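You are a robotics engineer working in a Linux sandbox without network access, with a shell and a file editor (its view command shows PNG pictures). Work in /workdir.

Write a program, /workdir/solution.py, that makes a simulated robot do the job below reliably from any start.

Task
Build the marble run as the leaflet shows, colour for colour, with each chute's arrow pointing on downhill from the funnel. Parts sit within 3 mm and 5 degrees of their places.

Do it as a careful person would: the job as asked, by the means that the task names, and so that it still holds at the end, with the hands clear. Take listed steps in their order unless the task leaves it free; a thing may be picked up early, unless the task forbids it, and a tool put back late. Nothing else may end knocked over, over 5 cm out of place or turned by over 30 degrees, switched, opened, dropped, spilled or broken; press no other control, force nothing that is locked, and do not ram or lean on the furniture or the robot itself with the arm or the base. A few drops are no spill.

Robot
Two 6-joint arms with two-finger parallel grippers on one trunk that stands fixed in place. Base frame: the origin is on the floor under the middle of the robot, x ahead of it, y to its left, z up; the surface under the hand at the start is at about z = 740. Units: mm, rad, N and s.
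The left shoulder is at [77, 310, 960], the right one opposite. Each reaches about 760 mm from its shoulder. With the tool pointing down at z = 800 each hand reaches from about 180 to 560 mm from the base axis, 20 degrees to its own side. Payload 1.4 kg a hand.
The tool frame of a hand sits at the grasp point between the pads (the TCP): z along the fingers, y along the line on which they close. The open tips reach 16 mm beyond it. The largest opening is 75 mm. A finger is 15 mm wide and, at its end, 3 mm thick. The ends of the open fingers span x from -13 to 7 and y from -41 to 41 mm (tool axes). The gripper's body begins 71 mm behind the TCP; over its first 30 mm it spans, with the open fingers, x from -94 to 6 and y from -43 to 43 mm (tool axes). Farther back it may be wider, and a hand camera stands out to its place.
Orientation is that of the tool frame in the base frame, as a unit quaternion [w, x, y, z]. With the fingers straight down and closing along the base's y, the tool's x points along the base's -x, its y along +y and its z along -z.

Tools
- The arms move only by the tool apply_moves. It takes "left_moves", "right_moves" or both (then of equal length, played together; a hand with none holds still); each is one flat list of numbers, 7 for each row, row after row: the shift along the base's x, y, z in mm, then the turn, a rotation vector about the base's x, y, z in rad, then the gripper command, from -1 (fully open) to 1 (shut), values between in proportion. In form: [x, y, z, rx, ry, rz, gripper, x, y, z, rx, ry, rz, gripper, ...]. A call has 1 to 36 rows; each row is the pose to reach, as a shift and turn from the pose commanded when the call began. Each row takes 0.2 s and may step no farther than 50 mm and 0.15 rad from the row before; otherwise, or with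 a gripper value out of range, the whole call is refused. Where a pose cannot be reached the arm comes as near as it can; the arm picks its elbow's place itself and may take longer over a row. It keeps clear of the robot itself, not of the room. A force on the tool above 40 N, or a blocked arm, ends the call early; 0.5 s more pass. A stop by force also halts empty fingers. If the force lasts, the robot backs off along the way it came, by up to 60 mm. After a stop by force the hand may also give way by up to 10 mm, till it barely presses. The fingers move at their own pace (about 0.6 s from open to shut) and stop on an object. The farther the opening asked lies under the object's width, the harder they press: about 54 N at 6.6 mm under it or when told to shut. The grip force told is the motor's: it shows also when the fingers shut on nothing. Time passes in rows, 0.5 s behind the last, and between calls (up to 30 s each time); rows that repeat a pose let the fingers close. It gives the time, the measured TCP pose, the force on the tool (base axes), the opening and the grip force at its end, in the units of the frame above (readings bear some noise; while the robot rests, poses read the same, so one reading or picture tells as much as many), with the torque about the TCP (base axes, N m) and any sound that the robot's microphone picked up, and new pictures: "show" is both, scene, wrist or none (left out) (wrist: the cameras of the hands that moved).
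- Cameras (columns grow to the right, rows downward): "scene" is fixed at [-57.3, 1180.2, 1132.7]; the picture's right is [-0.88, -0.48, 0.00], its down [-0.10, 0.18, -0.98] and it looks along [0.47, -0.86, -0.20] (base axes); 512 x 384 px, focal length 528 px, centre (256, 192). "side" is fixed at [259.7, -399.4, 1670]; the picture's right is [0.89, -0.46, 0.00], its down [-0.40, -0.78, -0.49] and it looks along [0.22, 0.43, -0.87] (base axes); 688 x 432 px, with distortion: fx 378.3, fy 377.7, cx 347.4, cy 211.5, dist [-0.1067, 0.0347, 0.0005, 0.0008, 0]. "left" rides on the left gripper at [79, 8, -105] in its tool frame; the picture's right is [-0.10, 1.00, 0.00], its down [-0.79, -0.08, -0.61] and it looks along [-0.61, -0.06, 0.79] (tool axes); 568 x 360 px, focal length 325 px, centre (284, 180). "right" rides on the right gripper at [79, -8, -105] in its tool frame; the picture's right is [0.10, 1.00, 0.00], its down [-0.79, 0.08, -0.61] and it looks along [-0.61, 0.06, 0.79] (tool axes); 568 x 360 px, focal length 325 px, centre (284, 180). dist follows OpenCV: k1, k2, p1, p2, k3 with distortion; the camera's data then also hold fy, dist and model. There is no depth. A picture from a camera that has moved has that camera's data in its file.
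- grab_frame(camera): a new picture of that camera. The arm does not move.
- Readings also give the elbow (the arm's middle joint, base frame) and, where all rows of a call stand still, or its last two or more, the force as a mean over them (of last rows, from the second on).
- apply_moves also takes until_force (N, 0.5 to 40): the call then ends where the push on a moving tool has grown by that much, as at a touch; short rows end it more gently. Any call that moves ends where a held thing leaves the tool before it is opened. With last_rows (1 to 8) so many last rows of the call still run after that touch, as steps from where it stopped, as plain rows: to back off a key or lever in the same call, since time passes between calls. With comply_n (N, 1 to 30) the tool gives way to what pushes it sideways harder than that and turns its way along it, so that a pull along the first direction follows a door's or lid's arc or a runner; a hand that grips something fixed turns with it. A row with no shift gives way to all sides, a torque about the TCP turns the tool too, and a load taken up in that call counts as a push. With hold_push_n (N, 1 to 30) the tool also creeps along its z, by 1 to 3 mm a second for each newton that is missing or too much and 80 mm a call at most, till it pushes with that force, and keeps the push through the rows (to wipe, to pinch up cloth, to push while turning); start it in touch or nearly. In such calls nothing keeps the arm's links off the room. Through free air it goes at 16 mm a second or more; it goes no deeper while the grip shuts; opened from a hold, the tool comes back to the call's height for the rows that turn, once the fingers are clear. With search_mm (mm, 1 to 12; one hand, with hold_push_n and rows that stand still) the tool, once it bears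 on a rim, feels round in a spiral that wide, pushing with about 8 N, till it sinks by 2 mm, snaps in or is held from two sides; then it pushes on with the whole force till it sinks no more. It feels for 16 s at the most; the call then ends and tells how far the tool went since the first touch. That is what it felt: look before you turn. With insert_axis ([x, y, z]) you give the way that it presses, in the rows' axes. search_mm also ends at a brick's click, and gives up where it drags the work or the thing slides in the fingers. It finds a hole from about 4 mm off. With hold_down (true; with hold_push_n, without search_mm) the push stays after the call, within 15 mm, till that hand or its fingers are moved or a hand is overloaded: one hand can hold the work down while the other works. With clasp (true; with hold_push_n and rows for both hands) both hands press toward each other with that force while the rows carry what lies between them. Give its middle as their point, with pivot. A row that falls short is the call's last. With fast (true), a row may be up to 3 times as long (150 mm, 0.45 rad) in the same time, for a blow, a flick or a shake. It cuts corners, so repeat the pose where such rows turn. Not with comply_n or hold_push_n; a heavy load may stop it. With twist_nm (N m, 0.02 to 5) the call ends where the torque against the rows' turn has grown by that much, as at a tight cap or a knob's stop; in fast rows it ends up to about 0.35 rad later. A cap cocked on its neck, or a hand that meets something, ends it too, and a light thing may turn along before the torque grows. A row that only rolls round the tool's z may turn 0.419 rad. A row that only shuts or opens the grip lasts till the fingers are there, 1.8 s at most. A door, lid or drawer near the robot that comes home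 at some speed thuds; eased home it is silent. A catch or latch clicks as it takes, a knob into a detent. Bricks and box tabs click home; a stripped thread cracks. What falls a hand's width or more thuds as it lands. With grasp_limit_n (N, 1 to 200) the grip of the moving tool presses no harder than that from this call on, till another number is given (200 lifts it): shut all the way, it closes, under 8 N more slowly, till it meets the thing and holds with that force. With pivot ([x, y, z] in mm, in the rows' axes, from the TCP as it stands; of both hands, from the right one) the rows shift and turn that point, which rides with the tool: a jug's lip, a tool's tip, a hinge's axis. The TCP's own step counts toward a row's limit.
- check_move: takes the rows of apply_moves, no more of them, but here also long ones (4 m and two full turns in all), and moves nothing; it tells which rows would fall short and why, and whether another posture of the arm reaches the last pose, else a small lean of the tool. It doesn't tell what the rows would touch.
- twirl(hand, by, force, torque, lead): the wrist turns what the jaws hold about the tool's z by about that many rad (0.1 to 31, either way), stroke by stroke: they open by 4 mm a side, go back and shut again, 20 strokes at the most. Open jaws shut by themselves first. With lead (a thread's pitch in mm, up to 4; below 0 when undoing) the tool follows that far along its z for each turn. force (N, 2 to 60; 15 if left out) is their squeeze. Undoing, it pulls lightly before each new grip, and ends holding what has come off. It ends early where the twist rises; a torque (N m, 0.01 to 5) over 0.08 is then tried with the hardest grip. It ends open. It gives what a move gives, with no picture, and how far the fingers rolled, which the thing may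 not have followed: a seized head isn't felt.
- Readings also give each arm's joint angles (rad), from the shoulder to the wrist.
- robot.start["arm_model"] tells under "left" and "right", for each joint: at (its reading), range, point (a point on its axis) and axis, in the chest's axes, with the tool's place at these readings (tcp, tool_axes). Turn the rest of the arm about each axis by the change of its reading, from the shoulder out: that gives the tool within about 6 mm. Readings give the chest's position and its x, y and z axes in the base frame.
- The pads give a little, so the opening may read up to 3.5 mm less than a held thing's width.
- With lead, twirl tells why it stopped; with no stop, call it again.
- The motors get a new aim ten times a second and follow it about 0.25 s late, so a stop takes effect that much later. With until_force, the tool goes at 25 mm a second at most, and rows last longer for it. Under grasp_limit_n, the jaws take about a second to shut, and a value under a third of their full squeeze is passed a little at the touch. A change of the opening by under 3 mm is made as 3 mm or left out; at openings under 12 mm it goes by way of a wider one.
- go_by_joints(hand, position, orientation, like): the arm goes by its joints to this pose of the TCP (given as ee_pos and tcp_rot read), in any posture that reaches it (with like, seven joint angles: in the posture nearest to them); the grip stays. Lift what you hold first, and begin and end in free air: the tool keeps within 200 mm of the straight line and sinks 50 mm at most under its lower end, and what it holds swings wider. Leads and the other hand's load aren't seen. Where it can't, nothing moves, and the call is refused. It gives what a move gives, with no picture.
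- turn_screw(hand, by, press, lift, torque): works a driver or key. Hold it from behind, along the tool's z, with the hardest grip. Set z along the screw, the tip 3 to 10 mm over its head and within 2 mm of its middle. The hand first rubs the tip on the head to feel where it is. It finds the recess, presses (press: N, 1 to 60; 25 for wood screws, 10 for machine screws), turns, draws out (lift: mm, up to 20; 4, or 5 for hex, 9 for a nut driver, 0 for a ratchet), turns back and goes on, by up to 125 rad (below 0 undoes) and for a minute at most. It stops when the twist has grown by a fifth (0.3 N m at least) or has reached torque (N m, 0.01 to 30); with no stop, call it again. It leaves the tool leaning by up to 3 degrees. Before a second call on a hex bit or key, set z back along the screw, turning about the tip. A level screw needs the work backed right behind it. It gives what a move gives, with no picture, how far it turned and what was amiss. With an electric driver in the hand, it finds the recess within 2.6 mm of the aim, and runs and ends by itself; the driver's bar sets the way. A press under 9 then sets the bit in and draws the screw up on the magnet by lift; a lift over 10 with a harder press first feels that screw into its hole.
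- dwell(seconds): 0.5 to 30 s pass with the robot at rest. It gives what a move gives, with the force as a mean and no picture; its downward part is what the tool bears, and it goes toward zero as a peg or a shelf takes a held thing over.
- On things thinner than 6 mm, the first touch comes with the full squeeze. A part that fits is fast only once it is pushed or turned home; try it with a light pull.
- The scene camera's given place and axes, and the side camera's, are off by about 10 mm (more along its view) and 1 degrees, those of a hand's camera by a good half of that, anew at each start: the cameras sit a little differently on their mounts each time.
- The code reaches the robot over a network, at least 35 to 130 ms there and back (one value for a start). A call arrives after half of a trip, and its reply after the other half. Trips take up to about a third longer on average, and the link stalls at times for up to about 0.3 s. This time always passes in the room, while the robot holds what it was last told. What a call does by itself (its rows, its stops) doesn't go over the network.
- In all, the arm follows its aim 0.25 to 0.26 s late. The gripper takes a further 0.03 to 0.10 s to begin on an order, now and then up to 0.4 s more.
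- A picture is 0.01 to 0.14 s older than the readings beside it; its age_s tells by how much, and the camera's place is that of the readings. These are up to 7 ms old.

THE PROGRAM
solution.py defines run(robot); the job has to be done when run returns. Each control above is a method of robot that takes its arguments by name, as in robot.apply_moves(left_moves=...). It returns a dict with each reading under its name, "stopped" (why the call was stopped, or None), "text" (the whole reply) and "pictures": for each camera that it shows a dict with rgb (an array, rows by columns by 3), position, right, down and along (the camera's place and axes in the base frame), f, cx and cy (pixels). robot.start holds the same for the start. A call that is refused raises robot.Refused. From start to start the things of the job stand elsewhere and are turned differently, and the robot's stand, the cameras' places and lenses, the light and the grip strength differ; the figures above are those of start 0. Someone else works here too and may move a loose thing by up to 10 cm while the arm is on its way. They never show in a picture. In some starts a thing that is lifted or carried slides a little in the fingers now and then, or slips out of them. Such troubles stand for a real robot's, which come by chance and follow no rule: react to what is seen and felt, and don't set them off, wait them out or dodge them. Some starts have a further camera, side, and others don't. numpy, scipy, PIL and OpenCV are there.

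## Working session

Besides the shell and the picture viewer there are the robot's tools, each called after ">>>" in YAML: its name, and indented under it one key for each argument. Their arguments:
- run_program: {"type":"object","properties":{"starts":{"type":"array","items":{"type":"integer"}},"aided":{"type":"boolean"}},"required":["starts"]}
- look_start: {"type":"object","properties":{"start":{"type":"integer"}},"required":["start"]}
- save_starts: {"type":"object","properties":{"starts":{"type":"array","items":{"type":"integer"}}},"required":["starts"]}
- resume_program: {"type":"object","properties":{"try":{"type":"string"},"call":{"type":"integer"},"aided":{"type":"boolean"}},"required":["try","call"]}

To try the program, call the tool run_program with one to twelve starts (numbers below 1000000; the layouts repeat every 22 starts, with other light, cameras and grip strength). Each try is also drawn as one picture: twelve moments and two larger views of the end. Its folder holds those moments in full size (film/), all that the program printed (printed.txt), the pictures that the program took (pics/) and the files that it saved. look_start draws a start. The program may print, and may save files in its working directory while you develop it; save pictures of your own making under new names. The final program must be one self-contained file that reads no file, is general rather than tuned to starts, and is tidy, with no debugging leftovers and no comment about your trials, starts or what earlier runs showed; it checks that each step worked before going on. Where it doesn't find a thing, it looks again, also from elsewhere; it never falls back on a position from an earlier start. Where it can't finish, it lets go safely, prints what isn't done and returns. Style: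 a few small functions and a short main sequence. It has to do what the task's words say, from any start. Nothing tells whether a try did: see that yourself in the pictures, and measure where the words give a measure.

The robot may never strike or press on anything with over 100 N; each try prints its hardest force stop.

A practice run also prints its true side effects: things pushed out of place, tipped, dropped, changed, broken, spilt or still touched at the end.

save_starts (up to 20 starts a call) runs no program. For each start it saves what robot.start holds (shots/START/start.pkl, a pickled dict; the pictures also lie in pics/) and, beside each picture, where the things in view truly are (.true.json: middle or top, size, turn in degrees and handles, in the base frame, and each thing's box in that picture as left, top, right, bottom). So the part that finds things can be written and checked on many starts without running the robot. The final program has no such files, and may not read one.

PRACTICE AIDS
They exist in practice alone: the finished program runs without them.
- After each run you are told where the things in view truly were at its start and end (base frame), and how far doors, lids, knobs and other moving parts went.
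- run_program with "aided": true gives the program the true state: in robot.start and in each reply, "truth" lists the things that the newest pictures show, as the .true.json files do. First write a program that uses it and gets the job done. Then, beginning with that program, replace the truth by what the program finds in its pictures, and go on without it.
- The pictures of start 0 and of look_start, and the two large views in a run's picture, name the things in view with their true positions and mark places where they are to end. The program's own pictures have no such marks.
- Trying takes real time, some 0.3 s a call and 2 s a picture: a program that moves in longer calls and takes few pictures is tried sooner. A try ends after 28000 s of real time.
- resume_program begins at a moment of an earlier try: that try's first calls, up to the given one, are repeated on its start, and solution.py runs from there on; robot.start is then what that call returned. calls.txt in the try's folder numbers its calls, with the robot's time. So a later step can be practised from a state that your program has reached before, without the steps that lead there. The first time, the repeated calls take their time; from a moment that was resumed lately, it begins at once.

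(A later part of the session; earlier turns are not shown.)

```bash
cd /workdir; cat src/c_planning.py
```

```text
# ---------------------------------------------------------------- free room

CELL, ROOMY = 2.5, 40
# How far to either side the arms go at most: a wall may stand beside the table.
WIDTH = 585.0
ROOM_CORNER, ROOM_CELLS = np.array([200.0, -680.0, TABLE - 10]), np.array([280, 544, 136])


def pillars(kind, pose):
    """A thing as pillars that rise from the table: rows of x, y, top and radius."""
    drums = np.array(DRUMS[kind], float)
    level, slant = abs(pose[Z, Z]), norm(pose[:2, Z])
    middle, radius, half = moved(pose, drums[:, :3]), drums[:, 3], drums[:, 4]
    return np.c_[middle[:, :2], middle[:, Z] + half * level + radius * slant,
                 np.hypot(radius, half * slant)]


def pillar_distance(x, y, z, pillar):
    beside, above = np.hypot(x - pillar[0], y - pillar[1]) - pillar[3], z - pillar[2]
    outside = np.hypot(np.maximum(beside, 0), np.maximum(above, 0))
    return outside + np.minimum(np.maximum(beside, above), 0)


class Room:
    """The distance from any point to the table, to the things on it and to the sides."""

    def __init__(self, things):
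        axes = [(ROOM_CORNER[i] + CELL * np.arange(ROOM_CELLS[i])).astype(np.float32) for i in range(3)]
        self.cells = np.empty(ROOM_CELLS, np.int8)
        self.cells[:] = np.minimum(WIDTH - abs(axes[Y]), ROOMY)[:, None]
        for thing in things:
            for pillar in pillars(thing.kind, thing.pose).astype(np.float32):
                reach = pillar[3] + ROOMY
                i, j = (slice(*np.searchsorted(axes[a], pillar[a] + (-reach, reach) * np.ones(2)))
                        for a in (X, Y))
                k = slice(np.searchsorted(axes[Z], pillar[2] + ROOMY))
                distance = pillar_distance(axes[X][i, None, None], axes[Y][j, None], axes[Z][k], pillar)
                self.cells[i, j, k] = np.minimum(self.cells[i, j, k], np.rint(distance))

    def from_things(self, points):
        index = np.clip(np.rint((points - ROOM_CORNER) / CELL).astype(int), 0, ROOM_CELLS - 1)
        return self.cells[index[..., X], index[..., Y], index[..., Z]].min(-1)

    def clearance(self, points):
        return np.minimum(self.from_things(points), points[..., Z].min(-1) - TABLE)


def part_points(kind):
    """Points on the outside of a part."""
    return np.vstack([lathe([(r, z - half), (r, z + half)], x, y)[::8] for x, y, z, r, half in DRUMS[kind]])


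# ---------------------------------------------------------------- grasps and routes

# Where the pads close on each kind: the lines they meet at, the width there, the opening to come
# with, the top of that stretch and, with their costs, the heights the fingertips may come down to.
Hold = namedtuple("Hold", "lines width opening top depths")
HOLDS = {
    "column": Hold([(0, 0)], 35, 54, 58, {24: 0, 36: 0.3, 46: 2, 51: 6, 54: 30}),
    "turret": Hold([(0, 0)], 44, 62, 30, {15: 0, 20: 0.7, 23: 3, 26: 30}),
    "funnel": Hold([(0, -38), (0, 38)], 4, 24, 58, {50.5: 0}),
    "chute": Hold([(-55, 0), (55, 0)], 35, 54, 58, {28: 0, 38: 0.4, 45: 1}),
}
# The heights on its axis at which a part that has fallen over is taken.
WAISTS = {"column": {26: 0, 42: 0, 50: 2}, "turret": {26: 0}, "chute": {47: 0, 53: 3}}
HOVER, MOVE_COST, HOPELESS = 14.0, 8.0, 300.0
EASY_REACH, LONGEST_TOW = 628.0, 40.0
TIP, INWARD = FINGER[1:3].mean(0) * (1, 0, 1), np.array([-0.35, 0, -0.94])

# Ways to hold a part: the tool's poses in the part's frame, their costs and the hold they share.
Grasps = namedtuple("Grasps", "tools costs hold")
Leg = namedtuple("Leg", "cost part arm grasp hold start end place")


def near_edge(points):
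    """Grows from 0 as points come near the edge of the table, or beyond it."""
    return np.maximum(np.maximum(480 - points[..., X], abs(points[..., Y]) - 330), 0) / 50


def grasp_from_above(hold, line, turning, depth):
    x, y, _ = moved(turning, [TIP + INWARD * min(13, 0.6 * (hold.top - depth))])[0]
    return shift((line[X] - x, line[Y] - y, depth - moved(turning, FINGER[1:3])[:, Z].min())) @ turning


def skew_cost(line, heading):
    """A chute is held across its length: else a finger meets the trough or hides the other tube."""
    angle = np.degrees(np.arccos(-np.sign(line[X]) * np.cos(heading)))
    return np.interp(angle, (40, 50, 60, 110, 120, 130), (60, 2, 0, 0, 3, 25))


@lru_cache(None)
def grasps(kind, standing):
    hold = HOLDS[kind]
    headings = np.radians(np.arange(0, 360, 10)) if kind == "chute" else [0.0]
    if standing or kind == "funnel":
        pitches = np.arange(10, 56, 9) if kind == "chute" else np.r_[10:46:7, 48:73:2]
        options = [(grasp_from_above(hold, line, aim(heading, np.radians(pitch)), depth),
                    cost + ((pitch - 30) / 22) ** 2 + (skew_cost(line, heading) if kind == "chute" else 0))
                   for line, heading, pitch in product(hold.lines, headings, pitches)
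                   for depth, cost in hold.depths.items()]
    else:
        headings = [heading for heading in headings if kind != "chute" or abs(np.cos(heading)) < 0.4]
        options = [(shift((*line, waist)) @ aim(heading, pitch) @ shift(-TIP - depth * INWARD), cost + 4 - depth / 2)
                   for line, heading, pitch in product(hold.lines, headings, np.radians(range(-170, 181, 10)))
                   for waist, cost in WAISTS[kind].items() for depth in (8, 4)]
    tools, costs = map(np.array, zip(*options))
    free = clear_of_itself(kind, hold, tools)
    return Grasps(tools[free], costs[free], hold)


def clear_of_itself(kind, hold, tools):
    """Whether the hand touches the part nowhere but where it grips it."""
    mount, free = nominal_mount("left"), np.ones(len(tools), bool)
    hand = np.vstack([hand_points(mount, gap) for gap in (hold.width, hold.opening)])
    x, y, z = np.moveaxis(moved(tools, hand), -1, 0)
    for centre_x, _, centre_z, radius, half in DRUMS[kind]:
        gripped = centre_x * tools[:, X, 3] >= 1500 if kind == "chute" else radius < 23 or hold.width < 5
        distance = pillar_distance(x, y, abs(z - centre_z), (centre_x, 0, half, radius)).min(1)
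        free &= gripped | (distance >= (15 if abs(centre_x) > 50 else 4))
    return free


def tool_costs(arm, tools, opening, room, caution=1):
    """The cost of working with the tool in each of these poses; infinite where it can't."""
    margin, reach = np.minimum(arm.margins(tools), arm.margins(raised(tools, HOVER)))
    usable = margin > 0.04 * caution
    costs, tools = np.full(margin.shape, np.inf), tools[usable]
    q, hand = solve_joints(arm.side, tools), moved(tools, hand_points(arm.mount, opening))
    clearance = np.min([room.from_things(hand), 1.3 * (hand[..., Z].min(-1) - TABLE),
                        room.clearance(forearm_points(arm.side, q)) - 10], 0)
    crowding = np.where(clearance >= 3 * caution, (12 / np.maximum(clearance, 1.0)) ** 2, np.inf)
    sight = moved(tools, np.linspace(arm.mount[:3, 3], (0, 0, 0), 10)[1:7])
    costs[usable] = (crowding + 6 * (room.from_things(sight) < 4) + (0.22 / margin[usable]) ** 1.5
                     + np.minimum((0.43 / reach[usable]) ** 4, 60) + (q[:, 4] / 0.6) ** 2
                     + (q[:, 5] / 1.5) ** 2)
    return costs


class Stop:
    """A pose of a part, with the cost of each arm's holding it there by each grasp."""

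    def __init__(self, kind, pose, ways, arms, room, place=None, turns=72):
        yaws = np.zeros(1) if kind == "chute" else np.arange(turns) * 2 * np.pi / turns
        self.pose, self.poses, self.place = pose, pose @ turn(Z, yaws), place
        costs = np.array([tool_costs(arm, self.poses[:, None] @ ways.tools, ways.hold.opening, room)
                          for arm in arms])
        self.costs, self.best = costs.min(1), costs.argmin(1)


class Mover:
    """Finds the ways to carry one part among the other things."""

    def __init__(self, part, arms, things):
        self.part, self.arms = part, arms
        self.room = Room([thing for thing in things if thing is not part])
        self.ways = grasps(part.kind, upright(part.pose))
        if part.carrier in arms:
            self.arms, hold = [part.carrier], part.hold
            self.ways = Grasps(inverse(part.local)[None], np.zeros(1), hold)
        self.start = self.stop(part.pose)
        if part.carrier in arms:
            self.start.costs[:] = 0

    def stop(self, pose, place=None, turns=72):
        stop = Stop(self.part.kind, pose, self.ways, self.arms, self.room, place, turns)
        if place and self.room.from_things(moved(pose, FEET[place.kind] + (0, 0, SPIGOT + 8))) <= 0:
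            stop.costs += np.inf
        return stop

    def leg(self, start, end):
        """The cheapest way to carry the part from one stop to another in one grasp."""
        costs = start.costs + end.costs + self.ways.costs + MOVE_COST + near_edge(end.pose[:3, 3])
        best = arm, grasp = np.unravel_index(np.argmin(costs), costs.shape)
        return Leg(costs[best], self.part, self.arms[arm], self.ways.tools[grasp], self.ways.hold,
                   start.poses[start.best[best]], end.poses[end.best[best]], end.place)

    def spots(self, attitude=np.eye(4), avoid=()):
        """Stops on the open table in front of the robot, clear of the points to avoid."""
        kind, stops = self.part.kind, []
        yaws = np.arange(0, 360, 360 if kind != "chute" and upright(attitude) else 30)
        for yaw in np.radians(yaws):
            poses = (shift(grid(np.arange(430, 611, 30), np.arange(-390, 421, 30), (0,)))
                     @ turn(Z, yaw) @ on_table(kind, attitude @ shift((0, 0, -29))))
            points = moved(poses, part_points(kind))
            free = (self.room.from_things(points) >= 22) & (points[..., X].min(-1) > 385)
            for point in avoid:
                free &= norm(points[..., :2] - point[:2], axis=-1).min(-1) > 25
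            chosen = poses[free][::free.sum() // (80 if len(yaws) == 1 else 16) + 1]
            stops += [self.stop(pose, None, 24) for pose in chosen]
        return stops

    def lying_spots(self, avoid=()):
        """Stops on the open table for the part on its side: on the one that is lower now."""
        sides = FALLEN[self.part.kind][:2 if self.part.kind == "chute" else 1]
        return self.spots(max(sides, key=lambda side: side[Z, :3] @ self.part.pose[Z, :3]), avoid)

    def best(self, routes):
        return min(routes, key=total, default=[self.leg(self.start, self.start)._replace(cost=np.inf)])

    def aside(self, avoid=()):
        """The cheapest legs that stand the part on the open table, turning it lying if need be."""
        spots = self.spots(avoid=avoid)
        legs = self.best([self.leg(self.start, spot)] for spot in spots)
        if upright(self.part.pose) or total(legs) < 4 * MOVE_COST:
            return legs
        return self.best([legs] + [[self.leg(self.start, middle), self.leg(middle, spot)]
                                   for middle in self.lying_spots(avoid) for spot in spots[::4]])

    def route(self, goal, place, perches=()):
        """The cheapest legs to a place, by way of the table or of another place if need be."""
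        if not upright(self.part.pose):
            return self.aside()
        end = self.stop(goal, place)
        legs = [self.leg(self.start, end)]
        if total(legs) < 2.6 * MOVE_COST or np.isinf([self.start.costs.min(), end.costs.min()]).any():
            return legs
        middles = self.spots() + [self.stop(*perch) for perch in perches]
        return self.best([legs] + [[self.leg(self.start, middle), self.leg(middle, end)]
                                   for middle in middles])


def total(legs):
    return min(sum(leg.cost for leg in legs), HOPELESS)


def taken_up(leg):
    """Points of the room that the hand and the part take up at both ends of a leg."""
    hand = moved(leg.grasp, hand_points(leg.arm.mount, leg.hold.opening))
    return np.vstack([moved(leg.start, hand), moved(leg.end, np.vstack([hand, part_points(leg.part.kind)]))])


def strain(base):
    """How far the farthest tower stands from the shoulder nearer to it."""
    towers = moved(base, [(*at, 0) for at in SOCKETS.values()])[:, :2]
    return np.min([norm(towers - shoulder(side)[:2], axis=1) for side in SIDES], 0).max()


def towed(base, hitch, pull):
    """The base's pose when one tower is pulled along: the opposite one trails behind it."""
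    before = 2 * (hitch - base[:3, 3])
    angle = np.angle(complex(*(before + pull)[:2]) / complex(*before[:2]))
    return shift(hitch + pull * (1, 1, 0)) @ turn(Z, angle) @ shift(-hitch) @ base


class Planner:
    """Chooses the next leg."""

    def __init__(self, world):
        self.world, self.arms = world, world.arms

    def open_places(self):
        """The places still empty in the first step of the leaflet that isn't finished."""
        empty = ([place for place in step if not self.world.seated(place)] for step in LEAFLET)
        return next((places for places in empty if places), [])

    def route(self, part, place, things):
        perches = [(self.world.goal(other), other) for other in self.open_places()
                   if other[:2] == place[:2] and other != place]
        return Mover(part, self.arms, things).route(self.world.goal(place), place, perches)

    def cost_later(self, part):
        """What it will cost to bring a part to the last place of its kind, when the run has grown."""
        world = self.world
        last = world.empty_places(part.colour, part.kind)[-1]
        before, after = PLACES[:PLACES.index(last)], PLACES[PLACES.index(last):]
        things = [world.base] + [Thing(*place[:2], world.goal(place)) for place in before]
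        things += [thing for thing in world.loose()
                   if any(place[:2] == (thing.colour, thing.kind) != last[:2] for place in after)]
        return total(Mover(part, self.arms, things).route(world.goal(last), last))

    def make_way(self, part, place, cost):
        """Legs that take a loose thing out of the way of a part, if that is worth it."""
        loose = [thing for thing in self.world.loose() if thing is not part]
        ideal = self.route(part, place, [thing for thing in self.world.things if thing not in loose])
        if total(ideal) > cost - 3 * MOVE_COST:
            return None
        needed = taken_up(ideal[0])
        blockers = sorted(loose, key=lambda thing: Room([thing]).from_things(needed))
        for thing in blockers[:3]:
            if Room([thing]).from_things(needed) < 10:
                legs = Mover(thing, self.arms, self.world.things).aside(needed[needed[:, Z] < TABLE + 80])
                if total(legs) + total(ideal) < cost:
                    return legs
        return None

    def legs_for(self, place):
        """The way to fill a place, with the part that would suffer most from being left for later."""
        step = next(step for step in LEAFLET if place in step)
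        parts = [part for part in self.world.parts(*place[:2])
                 if part.place is None or part.place in step[step.index(place):]]
        options = []
        for part in parts:
            legs = self.route(part, place, self.world.things)
            cost = total(legs) + (MOVE_COST if part.place else 0)
            if cost > 4.5 * MOVE_COST and (way := self.make_way(part, place, cost)):
                legs, cost = way, total(way) + 3 * MOVE_COST
            if total(legs) < HOPELESS:
                spare = len(parts) > 1 and len(self.world.empty_places(*place[:2])) > 1
                later = self.cost_later(part) if spare and not part.place else 2 * MOVE_COST
                options.append((cost - 0.9 * later, legs))
        return min(options, key=lambda option: option[0], default=(0, None))[1]

    def next_leg(self):
        routes = (self.legs_for(place) for place in self.open_places())
        return next((legs[0] for legs in routes if legs), None)

    def towing(self):
        """A leg that pulls a far base a little nearer by a column that has nothing on it."""
        things, base, options = self.world.things, self.world.base.pose, []
        heights = Counter(tower for thing in things if thing.place for tower in thing.place.towers)
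        handles = [thing for thing in things if thing.place and heights[thing.place.towers[0]] == 1]
        room = Room(self.world.loose())
        for part in handles if strain(base) > EASY_REACH else ():
            mover = Mover(part, self.arms, things)
            leg = mover.leg(mover.start, mover.start)
            for pull in grid(range(-60, 1, 10), range(-40, 41, 10), (0,)):
                poses = np.array([towed(base, leg.start[:3, 3], share * pull) for share in (0.5, 1)])
                gain, end = strain(base) - strain(poses[-1]), shift(pull) @ leg.start
                if gain > 15 and near(poses[-1], base, LONGEST_TOW, 0.25):
                    cost = leg.cost + tool_costs(leg.arm, (end @ leg.grasp)[None], leg.hold.opening, mover.room)[0]
                    if cost < HOPELESS and room.from_things(moved(poses, PLATE)).min() >= 12:
                        options.append(leg._replace(cost=cost + 0.1 * norm(pull) - gain, end=end))
        return min(options, key=lambda leg: leg.cost, default=None)

    def way_out(self, part):
        """A leg that gets rid of a held part: upright to the table if it can, else as it may."""
        mover = Mover(part, self.arms, self.world.things)
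        stops = [mover.stop(self.world.goal(place), place) for place in self.open_places()
                 if place[:2] == (part.colour, part.kind)]
        stops += mover.spots() + mover.lying_spots()
        legs = (mover.leg(mover.start, stop) for stop in stops)
        return mover.best([leg._replace(cost=leg.cost + norm((leg.end - part.pose)[:3, 3]) / 100
                                        + 30 * bool(leg.place) + 60 * (not upright(leg.end)))]
                          for leg in legs)[0]


# ---------------------------------------------------------------- ways through the air

def between(first, last):
    count = int(abs(last - first).max() / 0.025) + 2
    return np.linspace(first, last, count)


def climb(arm, pose, height, retreat):
    """Joint angles for rising from a pose, as upright as the reach allows, then drawing in."""
    bend = min(bend_of(arm.joints_for(pose)), 0.45)
    poses = shift(np.linspace((0, 0, 0), (0, 0, height), int(height / 8) + 1)) @ pose
    inward = (shoulder(arm.side) - pose[:3, 3]) * (1, 1, 0)
    drawn = shift(np.linspace((0, 0, 0), retreat * inward / norm(inward), retreat // 10 + 1))
    return arm.joints_for(np.concatenate([poses, drawn @ poses[-1]]), bend)


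def clearances(arm, path, points, room):
    poses = arm.pose_at(path)
    return np.minimum(room.clearance(moved(poses, points)),
                      room.clearance(forearm_points(arm.side, solve_joints(arm.side, poses))))


def toil(arm, path, points, room, loaded):
    """The length of a path, each stretch counting the more the closer it passes by something."""
    poses = arm.pose_at(path)
    steps = norm(np.diff(poses[:, :3, 3], axis=0), axis=1) + 60 * norm(np.diff(path, axis=0), axis=1)
    low = moved(poses, points)[..., Z].min(-1) < TABLE + 72
    close = (ROOMY / np.clip(clearances(arm, path, points, room), 0.5, ROOMY)) ** 3
    return steps @ (1 + 6 * low + close + 3 * loaded * near_edge(poses[:, :3, 3]))[1:]


def way(arm, goal, points, room, loaded):
    """The joint angles on the best way to a pose: up, across and down."""
    ends, paths = (arm.pose, goal), []
    lowest = min(pose[Z, 3] for pose in ends)
    for lift, *retreats in product((0, 20, 40, 65, 95, 130, 170, 220, 280, 340), (0, 80), (0, 80)):
        up, down = (climb(arm, pose, max(lowest + lift - pose[Z, 3], 0), retreat)
                    for pose, retreat in zip(ends, retreats))
        paths.append(np.vstack([up, between(up[-1], down[-1]), down[::-1]]))
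    return min(paths, key=lambda path: toil(arm, path, points, room, loaded))
```

```bash
cd /workdir; cat src/d_arm.py src/e_main.py
```

```text
# ---------------------------------------------------------------- moving an arm

SHOULDER, WRIST = 1, 3
# How far the joints' readings may be off.
JOINT_ERROR = np.radians([0.6, 0.6, 0.6, 3.3, 1.2, 2.6])
# How far each joint trails its command going up and going down, and how that grows with the reach.
LAGS = np.array([[5.2, 5, 6.5, 11, 7, 5.5], [5.2, 4, 11, 11, 7, 5.5]]) / 1000
LAGS_BY_REACH = np.outer([18e-6, 30e-6], np.eye(6)[SHOULDER])
# The least step that each joint takes, and the step not worth taking.
LEAST_STEP, STILL = np.array([[4, 6, 6, 5, 5, 5], [2, 4, 4, 3, 3, 3]]) / 1000


class Trouble(Exception):
    """A step did not go as planned."""


class Arm:
    """One arm: its readings, the estimate of their error (a shift, and an angle for each joint)
    and its motions."""

    carrier = None

    def __init__(self, robot, side):
        self.robot, self.side = robot, side
        self.mount, self.calibrated, self.located, self.parked = nominal_mount(side), False, False, False
        self.error, self.change = np.zeros(9), np.zeros(9)
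        self.read(robot.start)
        self.command = self.last_look = self.reading
        self.grip = -1.0

    def read(self, reply):
        """Takes the joint readings, refined by the finer reading of the tool's position."""
        s, self.angles = SIDES[self.side], reply[f"{self.side}_joint angles"]
        q = np.delete(self.angles, 2) - np.pi / 2 * np.array([0, 0, 1, 1, 1, 0])
        q = q * (-s, 1, 1, 1, s, s)
        position = tool_pose(self.side, q)[:3, 3]
        rows = jacobian(self.side, q, position)[:3]
        missing = reply[f"{self.side}_ee_pos"] - position
        self.reading = q + rows.T @ np.linalg.solve(rows @ rows.T + 1e4 * np.eye(3), missing)
        self.gap = reply[f"{self.side}_finger_gap"]
        self.correct(0)

    def correct(self, change):
        self.error = self.error + change
        self.pose = self.pose_at(self.reading)

    def pose_at(self, q):
        return shift(self.error[:3]) @ tool_pose(self.side, q + self.error[3:])

    def readings_at(self, pose, least_bend=LEAST_BEND):
        return solve_joints(self.side, shift(-self.error[:3]) @ pose, least_bend) - self.error[3:]

    def joints_for(self, pose, least_bend=LEAST_BEND):
        """The readings at which the hand has a pose, or comes nearest without locking the elbow."""
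        slack = bend_of(self.reading) ** 2 - bend_of(solve_joints(self.side, self.pose)) ** 2
        least_bend = max(least_bend, 0.15 + 0.8 * np.clip(slack, 0, 0.4))
        return np.clip(self.readings_at(pose, least_bend), LIMITS[0] + 0.02, LIMITS[1] - 0.02)

    def margins(self, pose):
        """How far all joints stay from their limits, and how far the elbow from being straight."""
        real, read = solve_joints(self.side, pose), self.readings_at(pose)
        lost = 1.8 * np.maximum(bend_of(real) ** 2 - bend_of(read) ** 2, 0)
        reach = np.minimum(bend_of(real) - lost, bend_of(read)) - LEAST_BEND
        return np.min([leeway(real), leeway(read), reach], 0), reach

    def jacobian(self, point):
        return jacobian(self.side, self.reading + self.error[3:], point - self.error[:3])

    def motion(self):
        """The twist about the origin that each element of a correction gives the hand."""
        return np.hstack([np.eye(6, 3), self.jacobian(np.zeros(3))])

    def spread(self, q, level, turns):
        """The covariance of errors that shift the hand, or turn the joints about its place at q."""
        rows = jacobian(self.side, q, tool_pose(self.side, q)[:3, 3])[:3]
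        modes = np.block([[level * np.eye(3), -rows * turns], [np.zeros((6, 3)), np.diag(turns)]])
        return modes @ modes.T

    def first_spread(self):
        usual = solve_joints(self.side, stance(self.side, 0, 400, 850, 0.1))
        return self.spread(usual, 3, JOINT_ERROR)

    def drift(self):
        """The covariance by which the error may have changed since the last picture."""
        both, self.last_look = np.array([self.last_look, self.reading]), self.reading
        travel = norm(both[1] - both[0])
        level = 0.3 + 2 * min(travel, 0.8) + 3 * np.ptp(stretch(both))
        play = np.diag(np.r_[0, 0, 0, 1, 2, 1, 0, 0, 0] * 0.0015 * min(50 * travel, 1)) ** 2
        return play + self.spread(self.reading, level, np.full(6, 0.001 + 0.004 * min(travel, 1)))

    def anchor(self):
        """Makes the pose that is read the commanded one."""
        pose, self.command = tool_pose(self.side, self.reading), self.reading
        quaternion = np.roll(Rotation.from_matrix(pose[:3, :3]).as_quat(), 1)
        self.read(self.robot.go_by_joints(hand=self.side, position=pose[:3, 3].tolist(),
                                          orientation=quaternion.tolist(), like=list(self.angles)))

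    def send(self, commands, **options):
        """Commands a row for each set of joint angles, and returns the reply."""
        commands = short_steps(self.side, np.vstack([self.command, np.clip(commands, *LIMITS)]))
        for rows in np.split(commands, range(34, len(commands), 34)):
            origin = tool_pose(self.side, self.command)
            moves = [(*difference(pose, origin), self.grip) for pose in tool_pose(self.side, rows)]
            options[f"{self.side}_moves"] = np.ravel(moves).tolist()
            reply = self.robot.apply_moves(**options)
            self.read(reply)
            self.command = rows[-1]
            if reply["stopped"]:
                self.anchor()
                raise Trouble(reply["stopped"])
        return reply

    def picture(self):
        return self.send([self.command], show="wrist")["pictures"][self.side]["rgb"]

    def open(self, gap):
        self.grip = 1 - 2 * gap / 75
        self.send([self.command] * 3)

    def follow(self, path):
        """Runs through joint angles, each joint commanded ahead by what its friction holds back."""
        start, rows, self.parked = self.reading, [], False
        moving, way = abs(path - start).max(0) > STILL, np.zeros(6)
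        for step, q in zip(np.diff(np.vstack([start, path]), axis=0), path):
            way = np.where(moving & (abs(step) > 4e-4), np.sign(step), way)
            reach = norm((tool_pose(self.side, q)[:3, 3] - shoulder(self.side))[:2])
            up, down = LAGS + reach * LAGS_BY_REACH
            rows.append(q + (up - down) / 2 + way * (up + down) / 2)
        self.send(rows)

    def run(self, path, pace):
        """Follows a path at so many mm a row, easing in and out, and slower where it stretches."""
        path = np.vstack([self.reading, path])
        steps = norm(np.diff(tool_pose(self.side, path)[:, :3, 3], axis=0), axis=1)
        done = np.cumsum(steps) - steps / 2
        pace = np.minimum(pace, np.sqrt(9 + 8 * np.minimum(done, steps.sum() - done)))
        rows = np.max([steps / pace, norm(np.diff(path, axis=0), axis=1) / 0.09,
                       11 * abs(np.diff(stretch(path)))], 0)
        times = np.r_[0, np.cumsum(rows + 1e-6)]
        ticks = np.linspace(0, times[-1], int(times[-1]) + 2)[1:]
        self.follow(np.transpose([np.interp(ticks, times, angles) for angles in path.T]))

    def line(self, *poses, pace=8):
        """Moves the hand in straight lines through the poses."""
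        path, start = [], self.pose
        for pose in poses:
            change = difference(pose, start)
            for share in np.linspace(0, 1, int(norm(change[:3]) / 3) + 3)[1:]:
                path.append(twist(share * change * (0, 0, 0, 1, 1, 1)) @ start)
                path[-1][:3, 3] = start[:3, 3] + share * change[:3]
            start = pose
        self.run(self.joints_for(np.array(path)), pace)

    def misses(self, goal, points, weights):
        """How far points of the tool frame are from their goals, and how the joints move them."""
        here = moved(self.pose, points)
        rows = np.vstack([self.jacobian(point)[:3] for point in here]) * weights.reshape(-1, 1)
        return ((moved(goal, points) - here) * weights).ravel(), rows

    def nudge(self, error, rows):
        """Lessens an error by a step of as few joints as will do. Tells whether one would."""
        options = []
        for chosen in map(np.array, product((0, 1), repeat=6)):
            some = rows * chosen
            step = np.linalg.solve(some.T @ some + 400 * np.eye(6), some.T @ error)
            step = np.sign(step.round(6)) * np.maximum(abs(step), LEAST_STEP)
            scatter = norm(some * 0.4 * LEAST_STEP)
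            options.append((np.hypot(norm(error - rows @ step), scatter), step))
        step = min(options, key=lambda option: option[0])[1]
        if step.any():
            self.follow(self.reading + np.array([step, step]))
        return step.any()

    def dip(self, point, depth):
        """Lowers a point by the shoulder alone, so that no other joint's friction comes in."""
        angle = -depth / self.jacobian(point)[Z, SHOULDER]
        self.run([self.reading + angle * np.eye(6)[SHOULDER]], 3)


def short_steps(side, path):
    """The joint angles after the first, with more between them where a row would be too long."""
    poses = tool_pose(side, path)
    steps = np.array([difference(*pair) for pair in zip(poses[1:], poses)])
    counts = np.maximum(norm(steps[:, :3], axis=1) / 46, norm(steps[:, 3:], axis=1) / 0.135)
    return np.vstack([np.linspace(first, last, int(count) + 2)[1:]
                      for first, last, count in zip(path, path[1:], counts)])


def stretch(q):
    """Grows as the elbow straightens, and with it the arm's give, which takes time to settle."""
    return 1 / (bend_of(q) + 0.1)


def stance(side, heading, reach, height, pitch):
    """A pose of the hand by the arm's heading inward, its reach, its height and its pitch."""
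    heading = -SIDES[side] * heading
    x, y, _ = shoulder(side)
    position = x + reach * np.cos(heading), y + reach * np.sin(heading), height
    return shift(position) @ aim(heading, pitch)


# ---------------------------------------------------------------- building

# Poses to look from: the arm's heading inward, its reach, the height and the pitch of the hand.
OVERVIEWS = [(0.6, 400, 1010, 0.09), (0, 290, 1030, 0.09)]
FURTHER_VIEWS = [(0.3, 420, 1010, 0.3), (0.85, 330, 1030, 0), (-0.3, 380, 1000, 0.1),
                 (0.3, 300, 1000, -0.25), (0.15, 450, 980, 0.2), (0.6, 420, 1050, 0.4)]
INSPECTION, PARKING = (0.45, 400, 990, 0.55), (-0.5, 280, 1000, 0.1)
# How far beyond a hole to aim, try by try. The camera tells distance worst, and a foot that bears
# on a rim slides outward; a socket gives way less than a tower does.
AIMS, SOCKET_AIM = (-1.0, -2.4, 1.0, -3.8, 2.8), -1.5
ATTEMPTS, FAILURES_IN_A_ROW = 50, 7


def tips_height(pose):
    return moved(pose, both_fingers(FINGER[1:3], 50))[:, Z].min()


def top_of(part):
    return pillars(part.kind, part.pose)[:, Z].max()


def reachable(arm, tool, height):
    """The pose tool(height), or as much lower as the arm's reach asks."""
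    heights = np.r_[np.arange(height, HOVER, -2), min(height, HOVER)]
    return tool(next((h for h in heights if arm.margins(tool(h))[0] > 0.06), heights[-1]))


class Builder:
    """Carries the parts to their places, looking before and after each step."""

    def __init__(self, robot):
        self.robot, self.arms = robot, [Arm(robot, side) for side in SIDES]
        self.world = World(self.arms)
        self.planner, self.base_pulled = Planner(self.world), False

    def look(self, arm):
        self.world.update(View(arm, arm.picture()))

    def load(self, arm):
        return next((thing for thing in self.world.things if thing.carrier is arm), None)

    def room(self, *without):
        return Room([thing for thing in self.world.things
                     if thing.carrier not in self.arms and thing not in without])

    def travel(self, arm, goal):
        """Takes the hand and its load to a pose through the air, the other arm out of the way."""
        for other in self.arms:
            if other is not arm and not other.parked:
                self.park(other)
        self.fly(arm, goal)

    def fly(self, arm, goal):
        points, load, room = hand_points(arm.mount, arm.gap), self.load(arm), self.room()
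        if load is not None:
            points = np.vstack([points, moved(load.local, part_points(load.kind))])
        path = way(arm, goal, points, room, load is not None)
        arm.run(path, np.clip(clearances(arm, path, points, room), 8, 32))

    def park(self, arm):
        self.fly(arm, stance(arm.side, *PARKING))
        arm.parked = True

    def rise(self, arm, level):
        """Lifts the fingertips above a level, or as far as the arm reaches."""
        start, height = arm.pose, level + 6 - tips_height(arm.pose)
        if height > 0:
            arm.line(reachable(arm, lambda lift: raised(start, lift), height))

    def look_from(self, arm, view):
        self.travel(arm, stance(arm.side, *view))
        if arm.grip < 1:
            arm.open(0)
        self.look(arm)

    def survey(self):
        """Takes a look at the whole table; at first also at how each camera sits on its hand."""
        for arm in self.arms:
            arm.anchor()
        for arm in self.arms:
            arm.open(0)
            self.travel(arm, stance(arm.side, *OVERVIEWS[0]))
            rgb, start = arm.picture(), self.robot.start
            if not arm.calibrated:
                first = start[f"{arm.side}_finger_gap"], start["pictures"][arm.side]["rgb"]
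                arm.mount, arm.calibrated = find_mount(arm.side, [first, (arm.gap, rgb)]), True
            self.world.update(View(arm, rgb))
            self.look_from(arm, OVERVIEWS[1])

    def search(self):
        """Looks from one place after another till the base and all the parts are found."""
        arms = sorted(self.arms, key=lambda arm: arm.parked)
        for views, arm in product((FURTHER_VIEWS[:2] + OVERVIEWS, FURTHER_VIEWS[2:]), arms):
            for view in views:
                if self.world.complete() and all(arm.located for arm in arms):
                    return
                self.look_from(arm, view)
        if self.world.base is None:
            raise Trouble("the base is not to be seen")

    def approach(self, leg, tool, height):
        """Comes to tool(height), and looks first from where the hand and its load have room to be off."""
        arm, loaded = leg.arm, leg.part.carrier is leg.arm
        if not loaded:
            arm.open(leg.hold.opening)
        points = hand_points(arm.mount, arm.gap)
        for _ in range(4):
            lift, room = 0, self.room()
            if not near(arm.pose, tool(height), 75, 0.15) or norm((arm.pose - tool(0))[:2, 3]) > 15:
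                lifts = range(30 if loaded and leg.part.kind == "chute" else 0, 61, 10)
                lift = next((lift for lift in lifts if room.clearance(moved(tool(height + lift), points)) >= 12), 0)
            self.travel(arm, reachable(arm, tool, height + lift))
            self.look(arm)
            if tool_costs(arm, tool(0)[None], leg.hold.opening, self.room(leg.part), 0)[0] == np.inf:
                raise Trouble(f"there is no room for the hand at the {leg.part}")
            if near(arm.pose, reachable(arm, tool, height), 14, 0.15):
                return
        raise Trouble(f"the hand does not get to the {leg.part}")

    def home_in(self, arm, misses, tolerance):
        """Looks and corrects till misses(), the errors and how the joints change them, is small."""
        for _ in range(4):
            self.look(arm)
            if norm(misses()[0]) < 1.3 * tolerance:
                return
            for nudges in range(4):
                if norm(misses()[0]) < tolerance or not arm.nudge(*misses()):
                    break
            if not nudges:
                return

    def seize(self, leg):
        """Closes the fingers on a part. Returns the point of it that lies between the pads."""
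        arm, part, hold, world, perch = leg.arm, leg.part, leg.hold, self.world, leg.part.place
        pads = moved(leg.grasp, [TIP + 8 * INWARD])[0]
        grip = (*min(hold.lines, key=lambda line: norm(line - pads[:2])), pads[Z])

        def tool(height=0.0):
            pose = turned_like(part.kind, part.pose, leg.start)
            if part not in world.things or part.place != perch or not near(pose, leg.start, 14, 0.2):
                raise Trouble(f"the {part} is not where it was")
            return raised(pose @ leg.grasp, height)

        depth, count = top_of(part) - tips_height(tool()), len(world.things)
        depth = min(depth, 16) if part.kind == "turret" and upright(part.pose) else depth
        self.approach(leg, tool, depth + 18)
        if part.seen < world.pictures:
            arm.line(tool(depth + 6))
            self.look(arm)
        if part.seen < world.pictures:
            world.forget(part)
        if len(world.things) < count:
            raise Trouble("a part is not where it was")
        arm.line(tool(depth + 6), tool(1))
        points, weights = moved(inverse(leg.grasp), [grip]), np.array([[1, 1, 0.6]])
        self.home_in(arm, lambda: arm.misses(tool(), points, weights), 1.4)
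        if not near(arm.pose, tool(), 4.5, 0.12):
            raise Trouble(f"the hand does not get to the {part}")
        arm.open(0)
        if abs(arm.gap - hold.width) > 3.5:
            arm.open(hold.opening)
            raise Trouble(f"the fingers did not close on the {part}")
        return grip

    def pick(self, leg):
        """Grips a part and lifts it clear."""
        self.world.take(leg.part, leg.arm, leg.hold, self.seize(leg))
        leg.arm.line(raised(leg.arm.pose, HOVER + 4))
        self.look(leg.arm)

    def tow(self, leg):
        """Pulls the base along by a column that stands in it, and watches it follow."""
        arm, base = leg.arm, self.world.base
        self.seize(leg)
        start, self.base_pulled = arm.pose, True
        for pull in np.linspace(0, leg.end - leg.start, 4)[1:, :3, 3]:
            before = arm.pose
            arm.line(shift(pull) @ start, pace=5)
            self.world.put(base, towed(base.pose, leg.part.pose[:3, 3], (arm.pose - before)[:3, 3]), RESTING)
            self.look(arm)
        self.release(leg)

    def release(self, leg):
        """Opens the fingers, looks how the part stands and rises from it."""
        top = top_of(leg.part)
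        leg.arm.open(leg.hold.opening)
        self.look(leg.arm)
        self.rise(leg.arm, top)

    def tool_for(self, leg, goal):
        """The hand's pose by the height of the held part above goal()."""
        kind, model = leg.part.kind, inverse(leg.grasp)

        def tool(height):
            held = turned_like(kind, leg.part.local, model)
            return raised(turned_like(kind, goal(), leg.end), height) @ inverse(held)
        return tool

    def set_down(self, leg):
        """Stands the held part on the table."""
        tool, leg.part.rim = self.tool_for(leg, lambda: leg.end), TABLE
        self.approach(leg, tool, 22)
        for depth in (1, 4):
            leg.arm.line(tool(-depth), pace=5)
            self.look(leg.arm)
            if leg.arm.pose[Z, 3] < tool(2)[Z, 3]:
                return

    def plug_in(self, leg):
        """Lines the held part up over its place and lowers it in, aiming anew where it sticks."""
        arm, part = leg.arm, leg.part
        tool = self.tool_for(leg, lambda: self.world.goal(leg.place))
        self.approach(leg, tool, SPIGOT + 22)
        part.rim = leg.end[Z, 3] + SPIGOT
        for beyond in AIMS:
            self.enter(arm, part, tool, beyond + (0 if leg.place.storey else SOCKET_AIM))
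            arm.line(shift(tool(-1.5)[:3, 3] - arm.pose[:3, 3]) @ arm.pose, pace=4)
            self.look(arm)
            feet = moved(inverse(self.world.goal(leg.place)) @ part.pose, FEET[part.kind])
            if feet[:, Z].max() < 5:
                return
            arm.line(reachable(arm, lambda lift: raised(arm.pose, lift), 16))
        raise Trouble(f"the {part} does not go down")

    def enter(self, arm, part, tool, beyond):
        """Brings the feet onto the arc on which the shoulder alone takes them into their holes."""
        feet = FEET[part.kind]
        weights = np.repeat([(1, 1, 0.7), (0.2, 0.2, 0)], len(feet), 0) / np.sqrt(len(feet))
        outward = (arm.pose[:3, 3] - shoulder(arm.side)) * (1, 1, 0)
        aimed = shift(beyond * unit(outward))

        def misses():
            points = moved(part.local, np.vstack([feet, feet + (0, 0, 50)]))
            error, rows = arm.misses(aimed @ tool(SPIGOT - 0.5), points, weights)
            arc = rows[:, SHOULDER] / norm(rows[:, SHOULDER])
            return error - arc * (arc @ error), rows - np.outer(arc, arc @ rows)

        slope = arm.jacobian(part.pose[:3, 3])[:3, SHOULDER]
        arm.line(shift(7 * slope / slope[Z]) @ aimed @ tool(SPIGOT))
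        self.home_in(arm, misses, 0.75)
        arm.dip(part.pose[:3, 3], arm.pose[Z, 3] - tool(SPIGOT - 4)[Z, 3])

    def deliver(self, leg):
        """Puts the held part down at the end of a leg."""
        if leg.place:
            self.plug_in(leg)
        else:
            self.set_down(leg)
        self.world.let_go(leg.part, leg.place)
        self.release(leg)

    def free_hands(self):
        """After trouble: puts down what a hand still holds, and lifts the hand clear."""
        for arm in self.arms:
            part = self.load(arm)
            if part is not None and arm.gap < part.hold.width / 2:
                self.world.forget(part)
            elif part is not None:
                self.deliver(self.planner.way_out(part))
            elif not arm.parked:
                if arm.grip == 1 and arm.gap > 2:
                    arm.open(min(arm.gap + 20, 75))
                self.rise(arm, TABLE + 70)

    def inspect(self):
        """Looks at the finished run with both cameras. Tells whether all is still in place."""
        for arm in sorted(self.arms, key=lambda arm: arm.parked):
            self.look_from(arm, INSPECTION)
        return not self.planner.open_places()

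    def advance(self):
        """Takes the next step. A far base is pulled nearer before the first chute covers its columns."""
        planner = self.planner
        due = planner.open_places() == LEAFLET[2] and not self.base_pulled
        if due and (leg := planner.towing()):
            self.tow(leg)
        elif leg := planner.next_leg():
            self.pick(leg)
            self.deliver(leg)
        elif leg := planner.towing():
            self.tow(leg)
        else:
            raise Trouble("no part can be brought to its place")

    def build(self):
        failures = 0
        for _ in range(ATTEMPTS):
            try:
                if failures:
                    self.free_hands()
                if failures > 1 or not all(arm.calibrated for arm in self.arms):
                    self.survey()
                self.search()
                if not self.planner.open_places() and self.inspect():
                    return
                self.advance()
                failures = 0
            except (Trouble, self.robot.Refused) as trouble:
                print("Trouble:", trouble)
                failures += 1
                if failures == FAILURES_IN_A_ROW:
                    return

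    def withdraw(self):
        """Leaves the hands empty, open and clear of the table."""
        for _ in range(3):
            with suppress(Trouble, self.robot.Refused):
                if any(arm.grip == 1 and arm.gap > 2 or self.load(arm) for arm in self.arms):
                    self.free_hands()
                for arm in self.arms:
                    self.park(arm)
                break
        for arm in self.arms:
            with suppress(Trouble, self.robot.Refused):
                arm.open(75)


def run(robot):
    builder = Builder(robot)
    builder.build()
    builder.withdraw()
    for place in PLACES:
        if not builder.world.seated(place):
            print(f"Not done: the {place.colour} {place.kind} on the {' and '.join(place.towers)} tower")
```

```bash
cd /workdir; ls dev; ls runs | tr '\n' ' '; echo; cat dev/lab.py; echo ------; cat dev/px.py; echo -----; cat dev/cls3.py; echo -----; cat dev/cls4.py; df -h . | tail -1
```

```text
an3.py
c1.py
c2.py
c3.py
c4.py
ch.py
cls.py
cls2.py
cls3.py
cls4.py
d1.py
drop.py
e1.py
e2.py
e3.py
e4.py
e5.py
e6.py
e7.py
e8.py
ed.py
ev.sh
explib.py
f1.py
f2.py
f3.py
f4.py
g1.py
g2.py
g3.py
g4.py
h1.py
k1.py
k2.py
kin.py
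lab.py
lay.py
lib1.py
m1.py
m2.py
m3.py
m4.py
m5.py
mk.sh
mkd.sh
mont.py
ov.py
p1.py
p2.py
p3.py
p4.py
plot.py
px.py
replay.py
st.py
sw.py
sw2.py
t1.py
t2.py
t3.py
top.py
tr.py
tt.py
v1.py
v2.py
v3.py
vis0.py
vr.py
vs.py
wrap.py
x1.py
x2.py
x3.py
z1.py
003_start0 004_start0 004_start1 005_start0 005_start1 005_start14 005_start17 005_start26 005_start3 006_start1 006_start12 006_start20 007_start0 008_start0 009_start0 010_start0 011_start0 012_start1 013_start1 013_start12 013_start3 014_start0 015_start0 015_start1 015_start3 016_start0 016_start3 017_start3 018_start3 019_start0 019_start10 019_start20 019_start24 019_start39 019_start5 020_start0 020_start1 021_start1 021_start2 021_start3 021_start4 022_start3 022_start5 022_start6 022_start7 023_start13 023_start8 023_start9 024_start0 024_start11 025_start11 025_start4 026_start11 026_start4 027_start10 027_start12 027_start15 027_start8 028_start44 028_start45 028_start46 028_start49 028_start55 028_start58 028_start60 028_start61 028_start62 028_start63 028_start64 028_start65 
"""lab.py sources...: labelled pictures (rgb, class map) from aided logs or saved starts -> tmp/lab/*.pkl"""
import sys,glob,pickle,os; sys.path.insert(0,'dev')
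from lay import layout
for f in sorted(glob.glob('src/*.py')): exec(compile(open(f).read(),f,'exec'))
os.makedirs('tmp/lab',exist_ok=True)
class Fake:
    def __init__(s,st): s.start=st
def thing_of(t):
    c,k=t['name'].split()[0],t['name'].split()[-1]
    if k not in DRUMS or t.get('tilt',0)>6: return None
    z={'base':15,'turret':28,'funnel':28}.get(k,29); foot=t['centre'][2]-z
    return Thing(c,k,shift((*t['centre'][:2],740 if abs(foot-740)<1.6 else foot))@turn(Z,np.radians(t['yaw'])))
def label(a,w,rgb,truth,first):
    for t in list(w.things): w.forget(t)
    if any(t['name'].split()[-1] in DRUMS and t.get('tilt',0)>6 for t in truth): return None
    for t in filter(None,map(thing_of,truth)):
        w.put(t,t.pose,spread(.6,.5,.004,.01) if t.pose[2,3]==740 else spread(1,1,.02,.02)); t.rim=t.pose[2,3]+10 if abs((t.pose[2,3]-760+3)%48-3)<3 and t.pose[2,3]>755 else 740
    w.loosen(a,4*a.drift())
    for m in w.arms+w.things: m.change=0*m.change
    v=View(a,rgb) if 'things' not in View.__init__.__code__.co_varnames else View(a,rgb,w.things)
    w.covariance=w.track(v,72 if first else 30); v.draw(w.things); M=[(t,v.match(t)) for t in w.things]; M=[(t,m) for t,m in M if judged(m) and t.colour not in('yellow','orange')]
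    q=sum(m.support*m.edges for t,m in M)/sum(m.edges for t,m in M) if M else 1
    if q<.6: return None
    col=v.painted[v.labels].astype(np.int8); y,x=np.mgrid[:360,:568]; C=v.camera; ray=np.dstack([(x-283.5)/FOCAL,(y-179.5)/FOCAL,np.ones_like(x)])@C[:3,:3].T
    P=C[:3,3]+ray*((740-C[2,3])/np.minimum(ray[...,2:],-1e-3)); tab=(P[...,0]>385)&(P[...,0]<765)&(abs(P[...,1])<480)
    col[(col<0)]=np.where(tab,9,10)[col<0]; col[v.hidden]=11
    return dict(png=cv2.imencode('.png',rgb)[1],col=cv2.imencode('.png',col.astype(np.uint8))[1],camera=C,q=q,side=a.side,fitted=bool(M))
for src in sys.argv[1:]:
    out=[]
    if src.isdigit():
        s=int(src); st=pickle.load(open(f'shots/{s}/start.pkl','rb')); arms=[Arm(Fake(st),h) for h in SIDES]; w=World(arms)
        for a in arms:
            rgb=st['pictures'][a.side]['rgb']; a.mount=find_mount(a.side,[(a.gap,rgb)]); out.append(label(a,w,rgb,layout(s),True))
        name='s%s'%src
    else:
        s=int(src.split('start')[1]); name=os.path.basename(src); L=pickle.load(open(src+'/log.pkl','rb')); E=[e for e in pickle.load(open(src+'/events.pkl','rb')) if e[0]=='look']
        arms={h:Arm(Fake(L[0][2]),h) for h in SIDES}; w=World(list(arms.values())); seen=set(); last=None
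        for _,c,h,mount,_ in E:
            a=arms[h]; o=L[c][2]; a.read(o); a.mount=mount
            if last is not None and norm(a.reading-last)<.15: continue
            last=a.reading; truth=list(o['truth'])
            out.append(label(a,w,cv2.imdecode(o['pictures'][h]['rgb'],1),truth,h not in seen)); seen.add(h)
    print(name,len(out),sum(d is None for d in out),end='; ',flush=True)
    pickle.dump([dict(d,s=s) for d in out if d],open(f'tmp/lab/{name}.pkl','wb'))
------
"""Pixels for training: rgb, class, start, picture, table median, local table colour."""
import sys,glob,pickle,cv2,numpy as np; sys.path.insert(0,'dev')
rng=np.random.default_rng(0); rows=[]; n=0
def pics():
    for f in sorted(glob.glob('tmp/lab/*.pkl')):
        D=pickle.load(open(f,'rb'))
        for d in D[::len(D)//40+1]: yield d['s'],d['side'],cv2.imdecode(d['png'],1),cv2.imdecode(d['col'],0)
    from vis0 import Cam,Thing,render,COL
    for d in pickle.load(open('tmp/labelled.pkl','rb'))[80:]:
        cam=Cam.__new__(Cam); cam.__dict__=d['cam']; things=[Thing(*t) for t in d['things']]
        items,lab=render(cam,things); col=np.array([COL.index(it[2]) for it in items]+[9])[lab].astype(np.uint8)
        v,u=np.mgrid[:360,:568]; ray=np.dstack([(u-cam.c[0])/cam.f,(v-cam.c[1])/cam.f,np.ones_like(u)])@cam.R.T
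        X=cam.p+ray*((740-cam.p[2])/np.minimum(ray[...,2:],-1e-3)); tab=(X[...,0]>385)&(X[...,0]<765)&(abs(X[...,1])<480)
        col[(col==9)&~tab]=10; col[d['block']>0]=11; yield d['s'],d['h'],cam.rgb,col
META=[]
for s,h,rgb,col in pics():
    img=cv2.GaussianBlur(rgb.astype(np.float32),(0,0),.7); tab=cv2.erode(np.uint8(col==9),np.ones((5,5),np.uint8))>0
    if tab.sum()<1500: continue
    med=np.median(img[tab],0); small=cv2.resize(np.dstack([img*tab[...,None],tab]).astype(np.float32),(71,45),interpolation=cv2.INTER_AREA)
    b=cv2.GaussianBlur(small,(0,0),5)+.003*np.r_[med,1]; loc=cv2.resize(b[...,:3]/b[...,3:],(568,360))
    for c in range(12):
        m=cv2.erode(np.uint8(col==c),np.ones((5,5) if c!=11 else (13,13),np.uint8))>0
        if c in(9,10): near=cv2.dilate(np.uint8(col<9),np.ones((21,21),np.uint8))>0; m&=near|(rng.random(m.shape)<(.15 if c==9 else .03))
        i=np.argwhere(m); i=tuple(i[rng.permutation(len(i))[:300 if c!=9 else 1000]].T); k=len(i[0])
        if k: rows.append(np.c_[img[i],np.full(k,c),np.full(k,s*2+(h=='right')),np.full(k,n),np.tile(med,(k,1)),loc[i]])
    n+=1
D=np.vstack(rows).astype(np.float32); np.save('tmp/px2.npy',D); print(D.shape,n)
-----
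from cls2 import *
import re
best=min((trainm('plain',list(map(int,sys.argv[1])),y>=0,100000,700,6e-6,seed) for seed in range(2)),key=lambda r:r[2]); W,own,f=best
W=np.round(W-W[:,-1:],1); m=np.arange(len(y))%3==0; report('final %.3f'%f,predm('plain',W,own,D[m]),m)
names=['red','orange','yellow','green','teal','blue','purple','pink','pale','table']
txt='COLOURS = {\n'+''.join('    "%s": [%s],\n'%(n,(',\n'+' '*(9+len(n))).join('(%s)'%', '.join('%g'%(v+0) for v in r) for r in W.T[own==c])) for c,n in enumerate(names))+'}\n'
s=open('src/b_vision.py').read(); a=s.index('COLOURS = {'); b=s.index('}\n',a)+2; open('src/b_vision.py','w').write(s[:a]+txt+s[b:]); print(txt)
-----
from cls2 import *
W=np.vstack(list(COLOURS.values())).T; own=np.repeat(np.arange(10),[len(r) for r in COLOURS.values()]); pr=predm('plain',W,own,D).argmax(1)
for c in range(10):
    k=y==c; n=np.bincount(pic[k]); g=np.bincount(pic[k],pr[k]==c)[n>60]/n[n>60]; print(list(COLOURS)[c],np.quantile(g,(.5,.05,.01,0)),np.bincount(pr[k],minlength=10)/k.sum())
/dev/vda        252G  6.5G   75G   8% /
```

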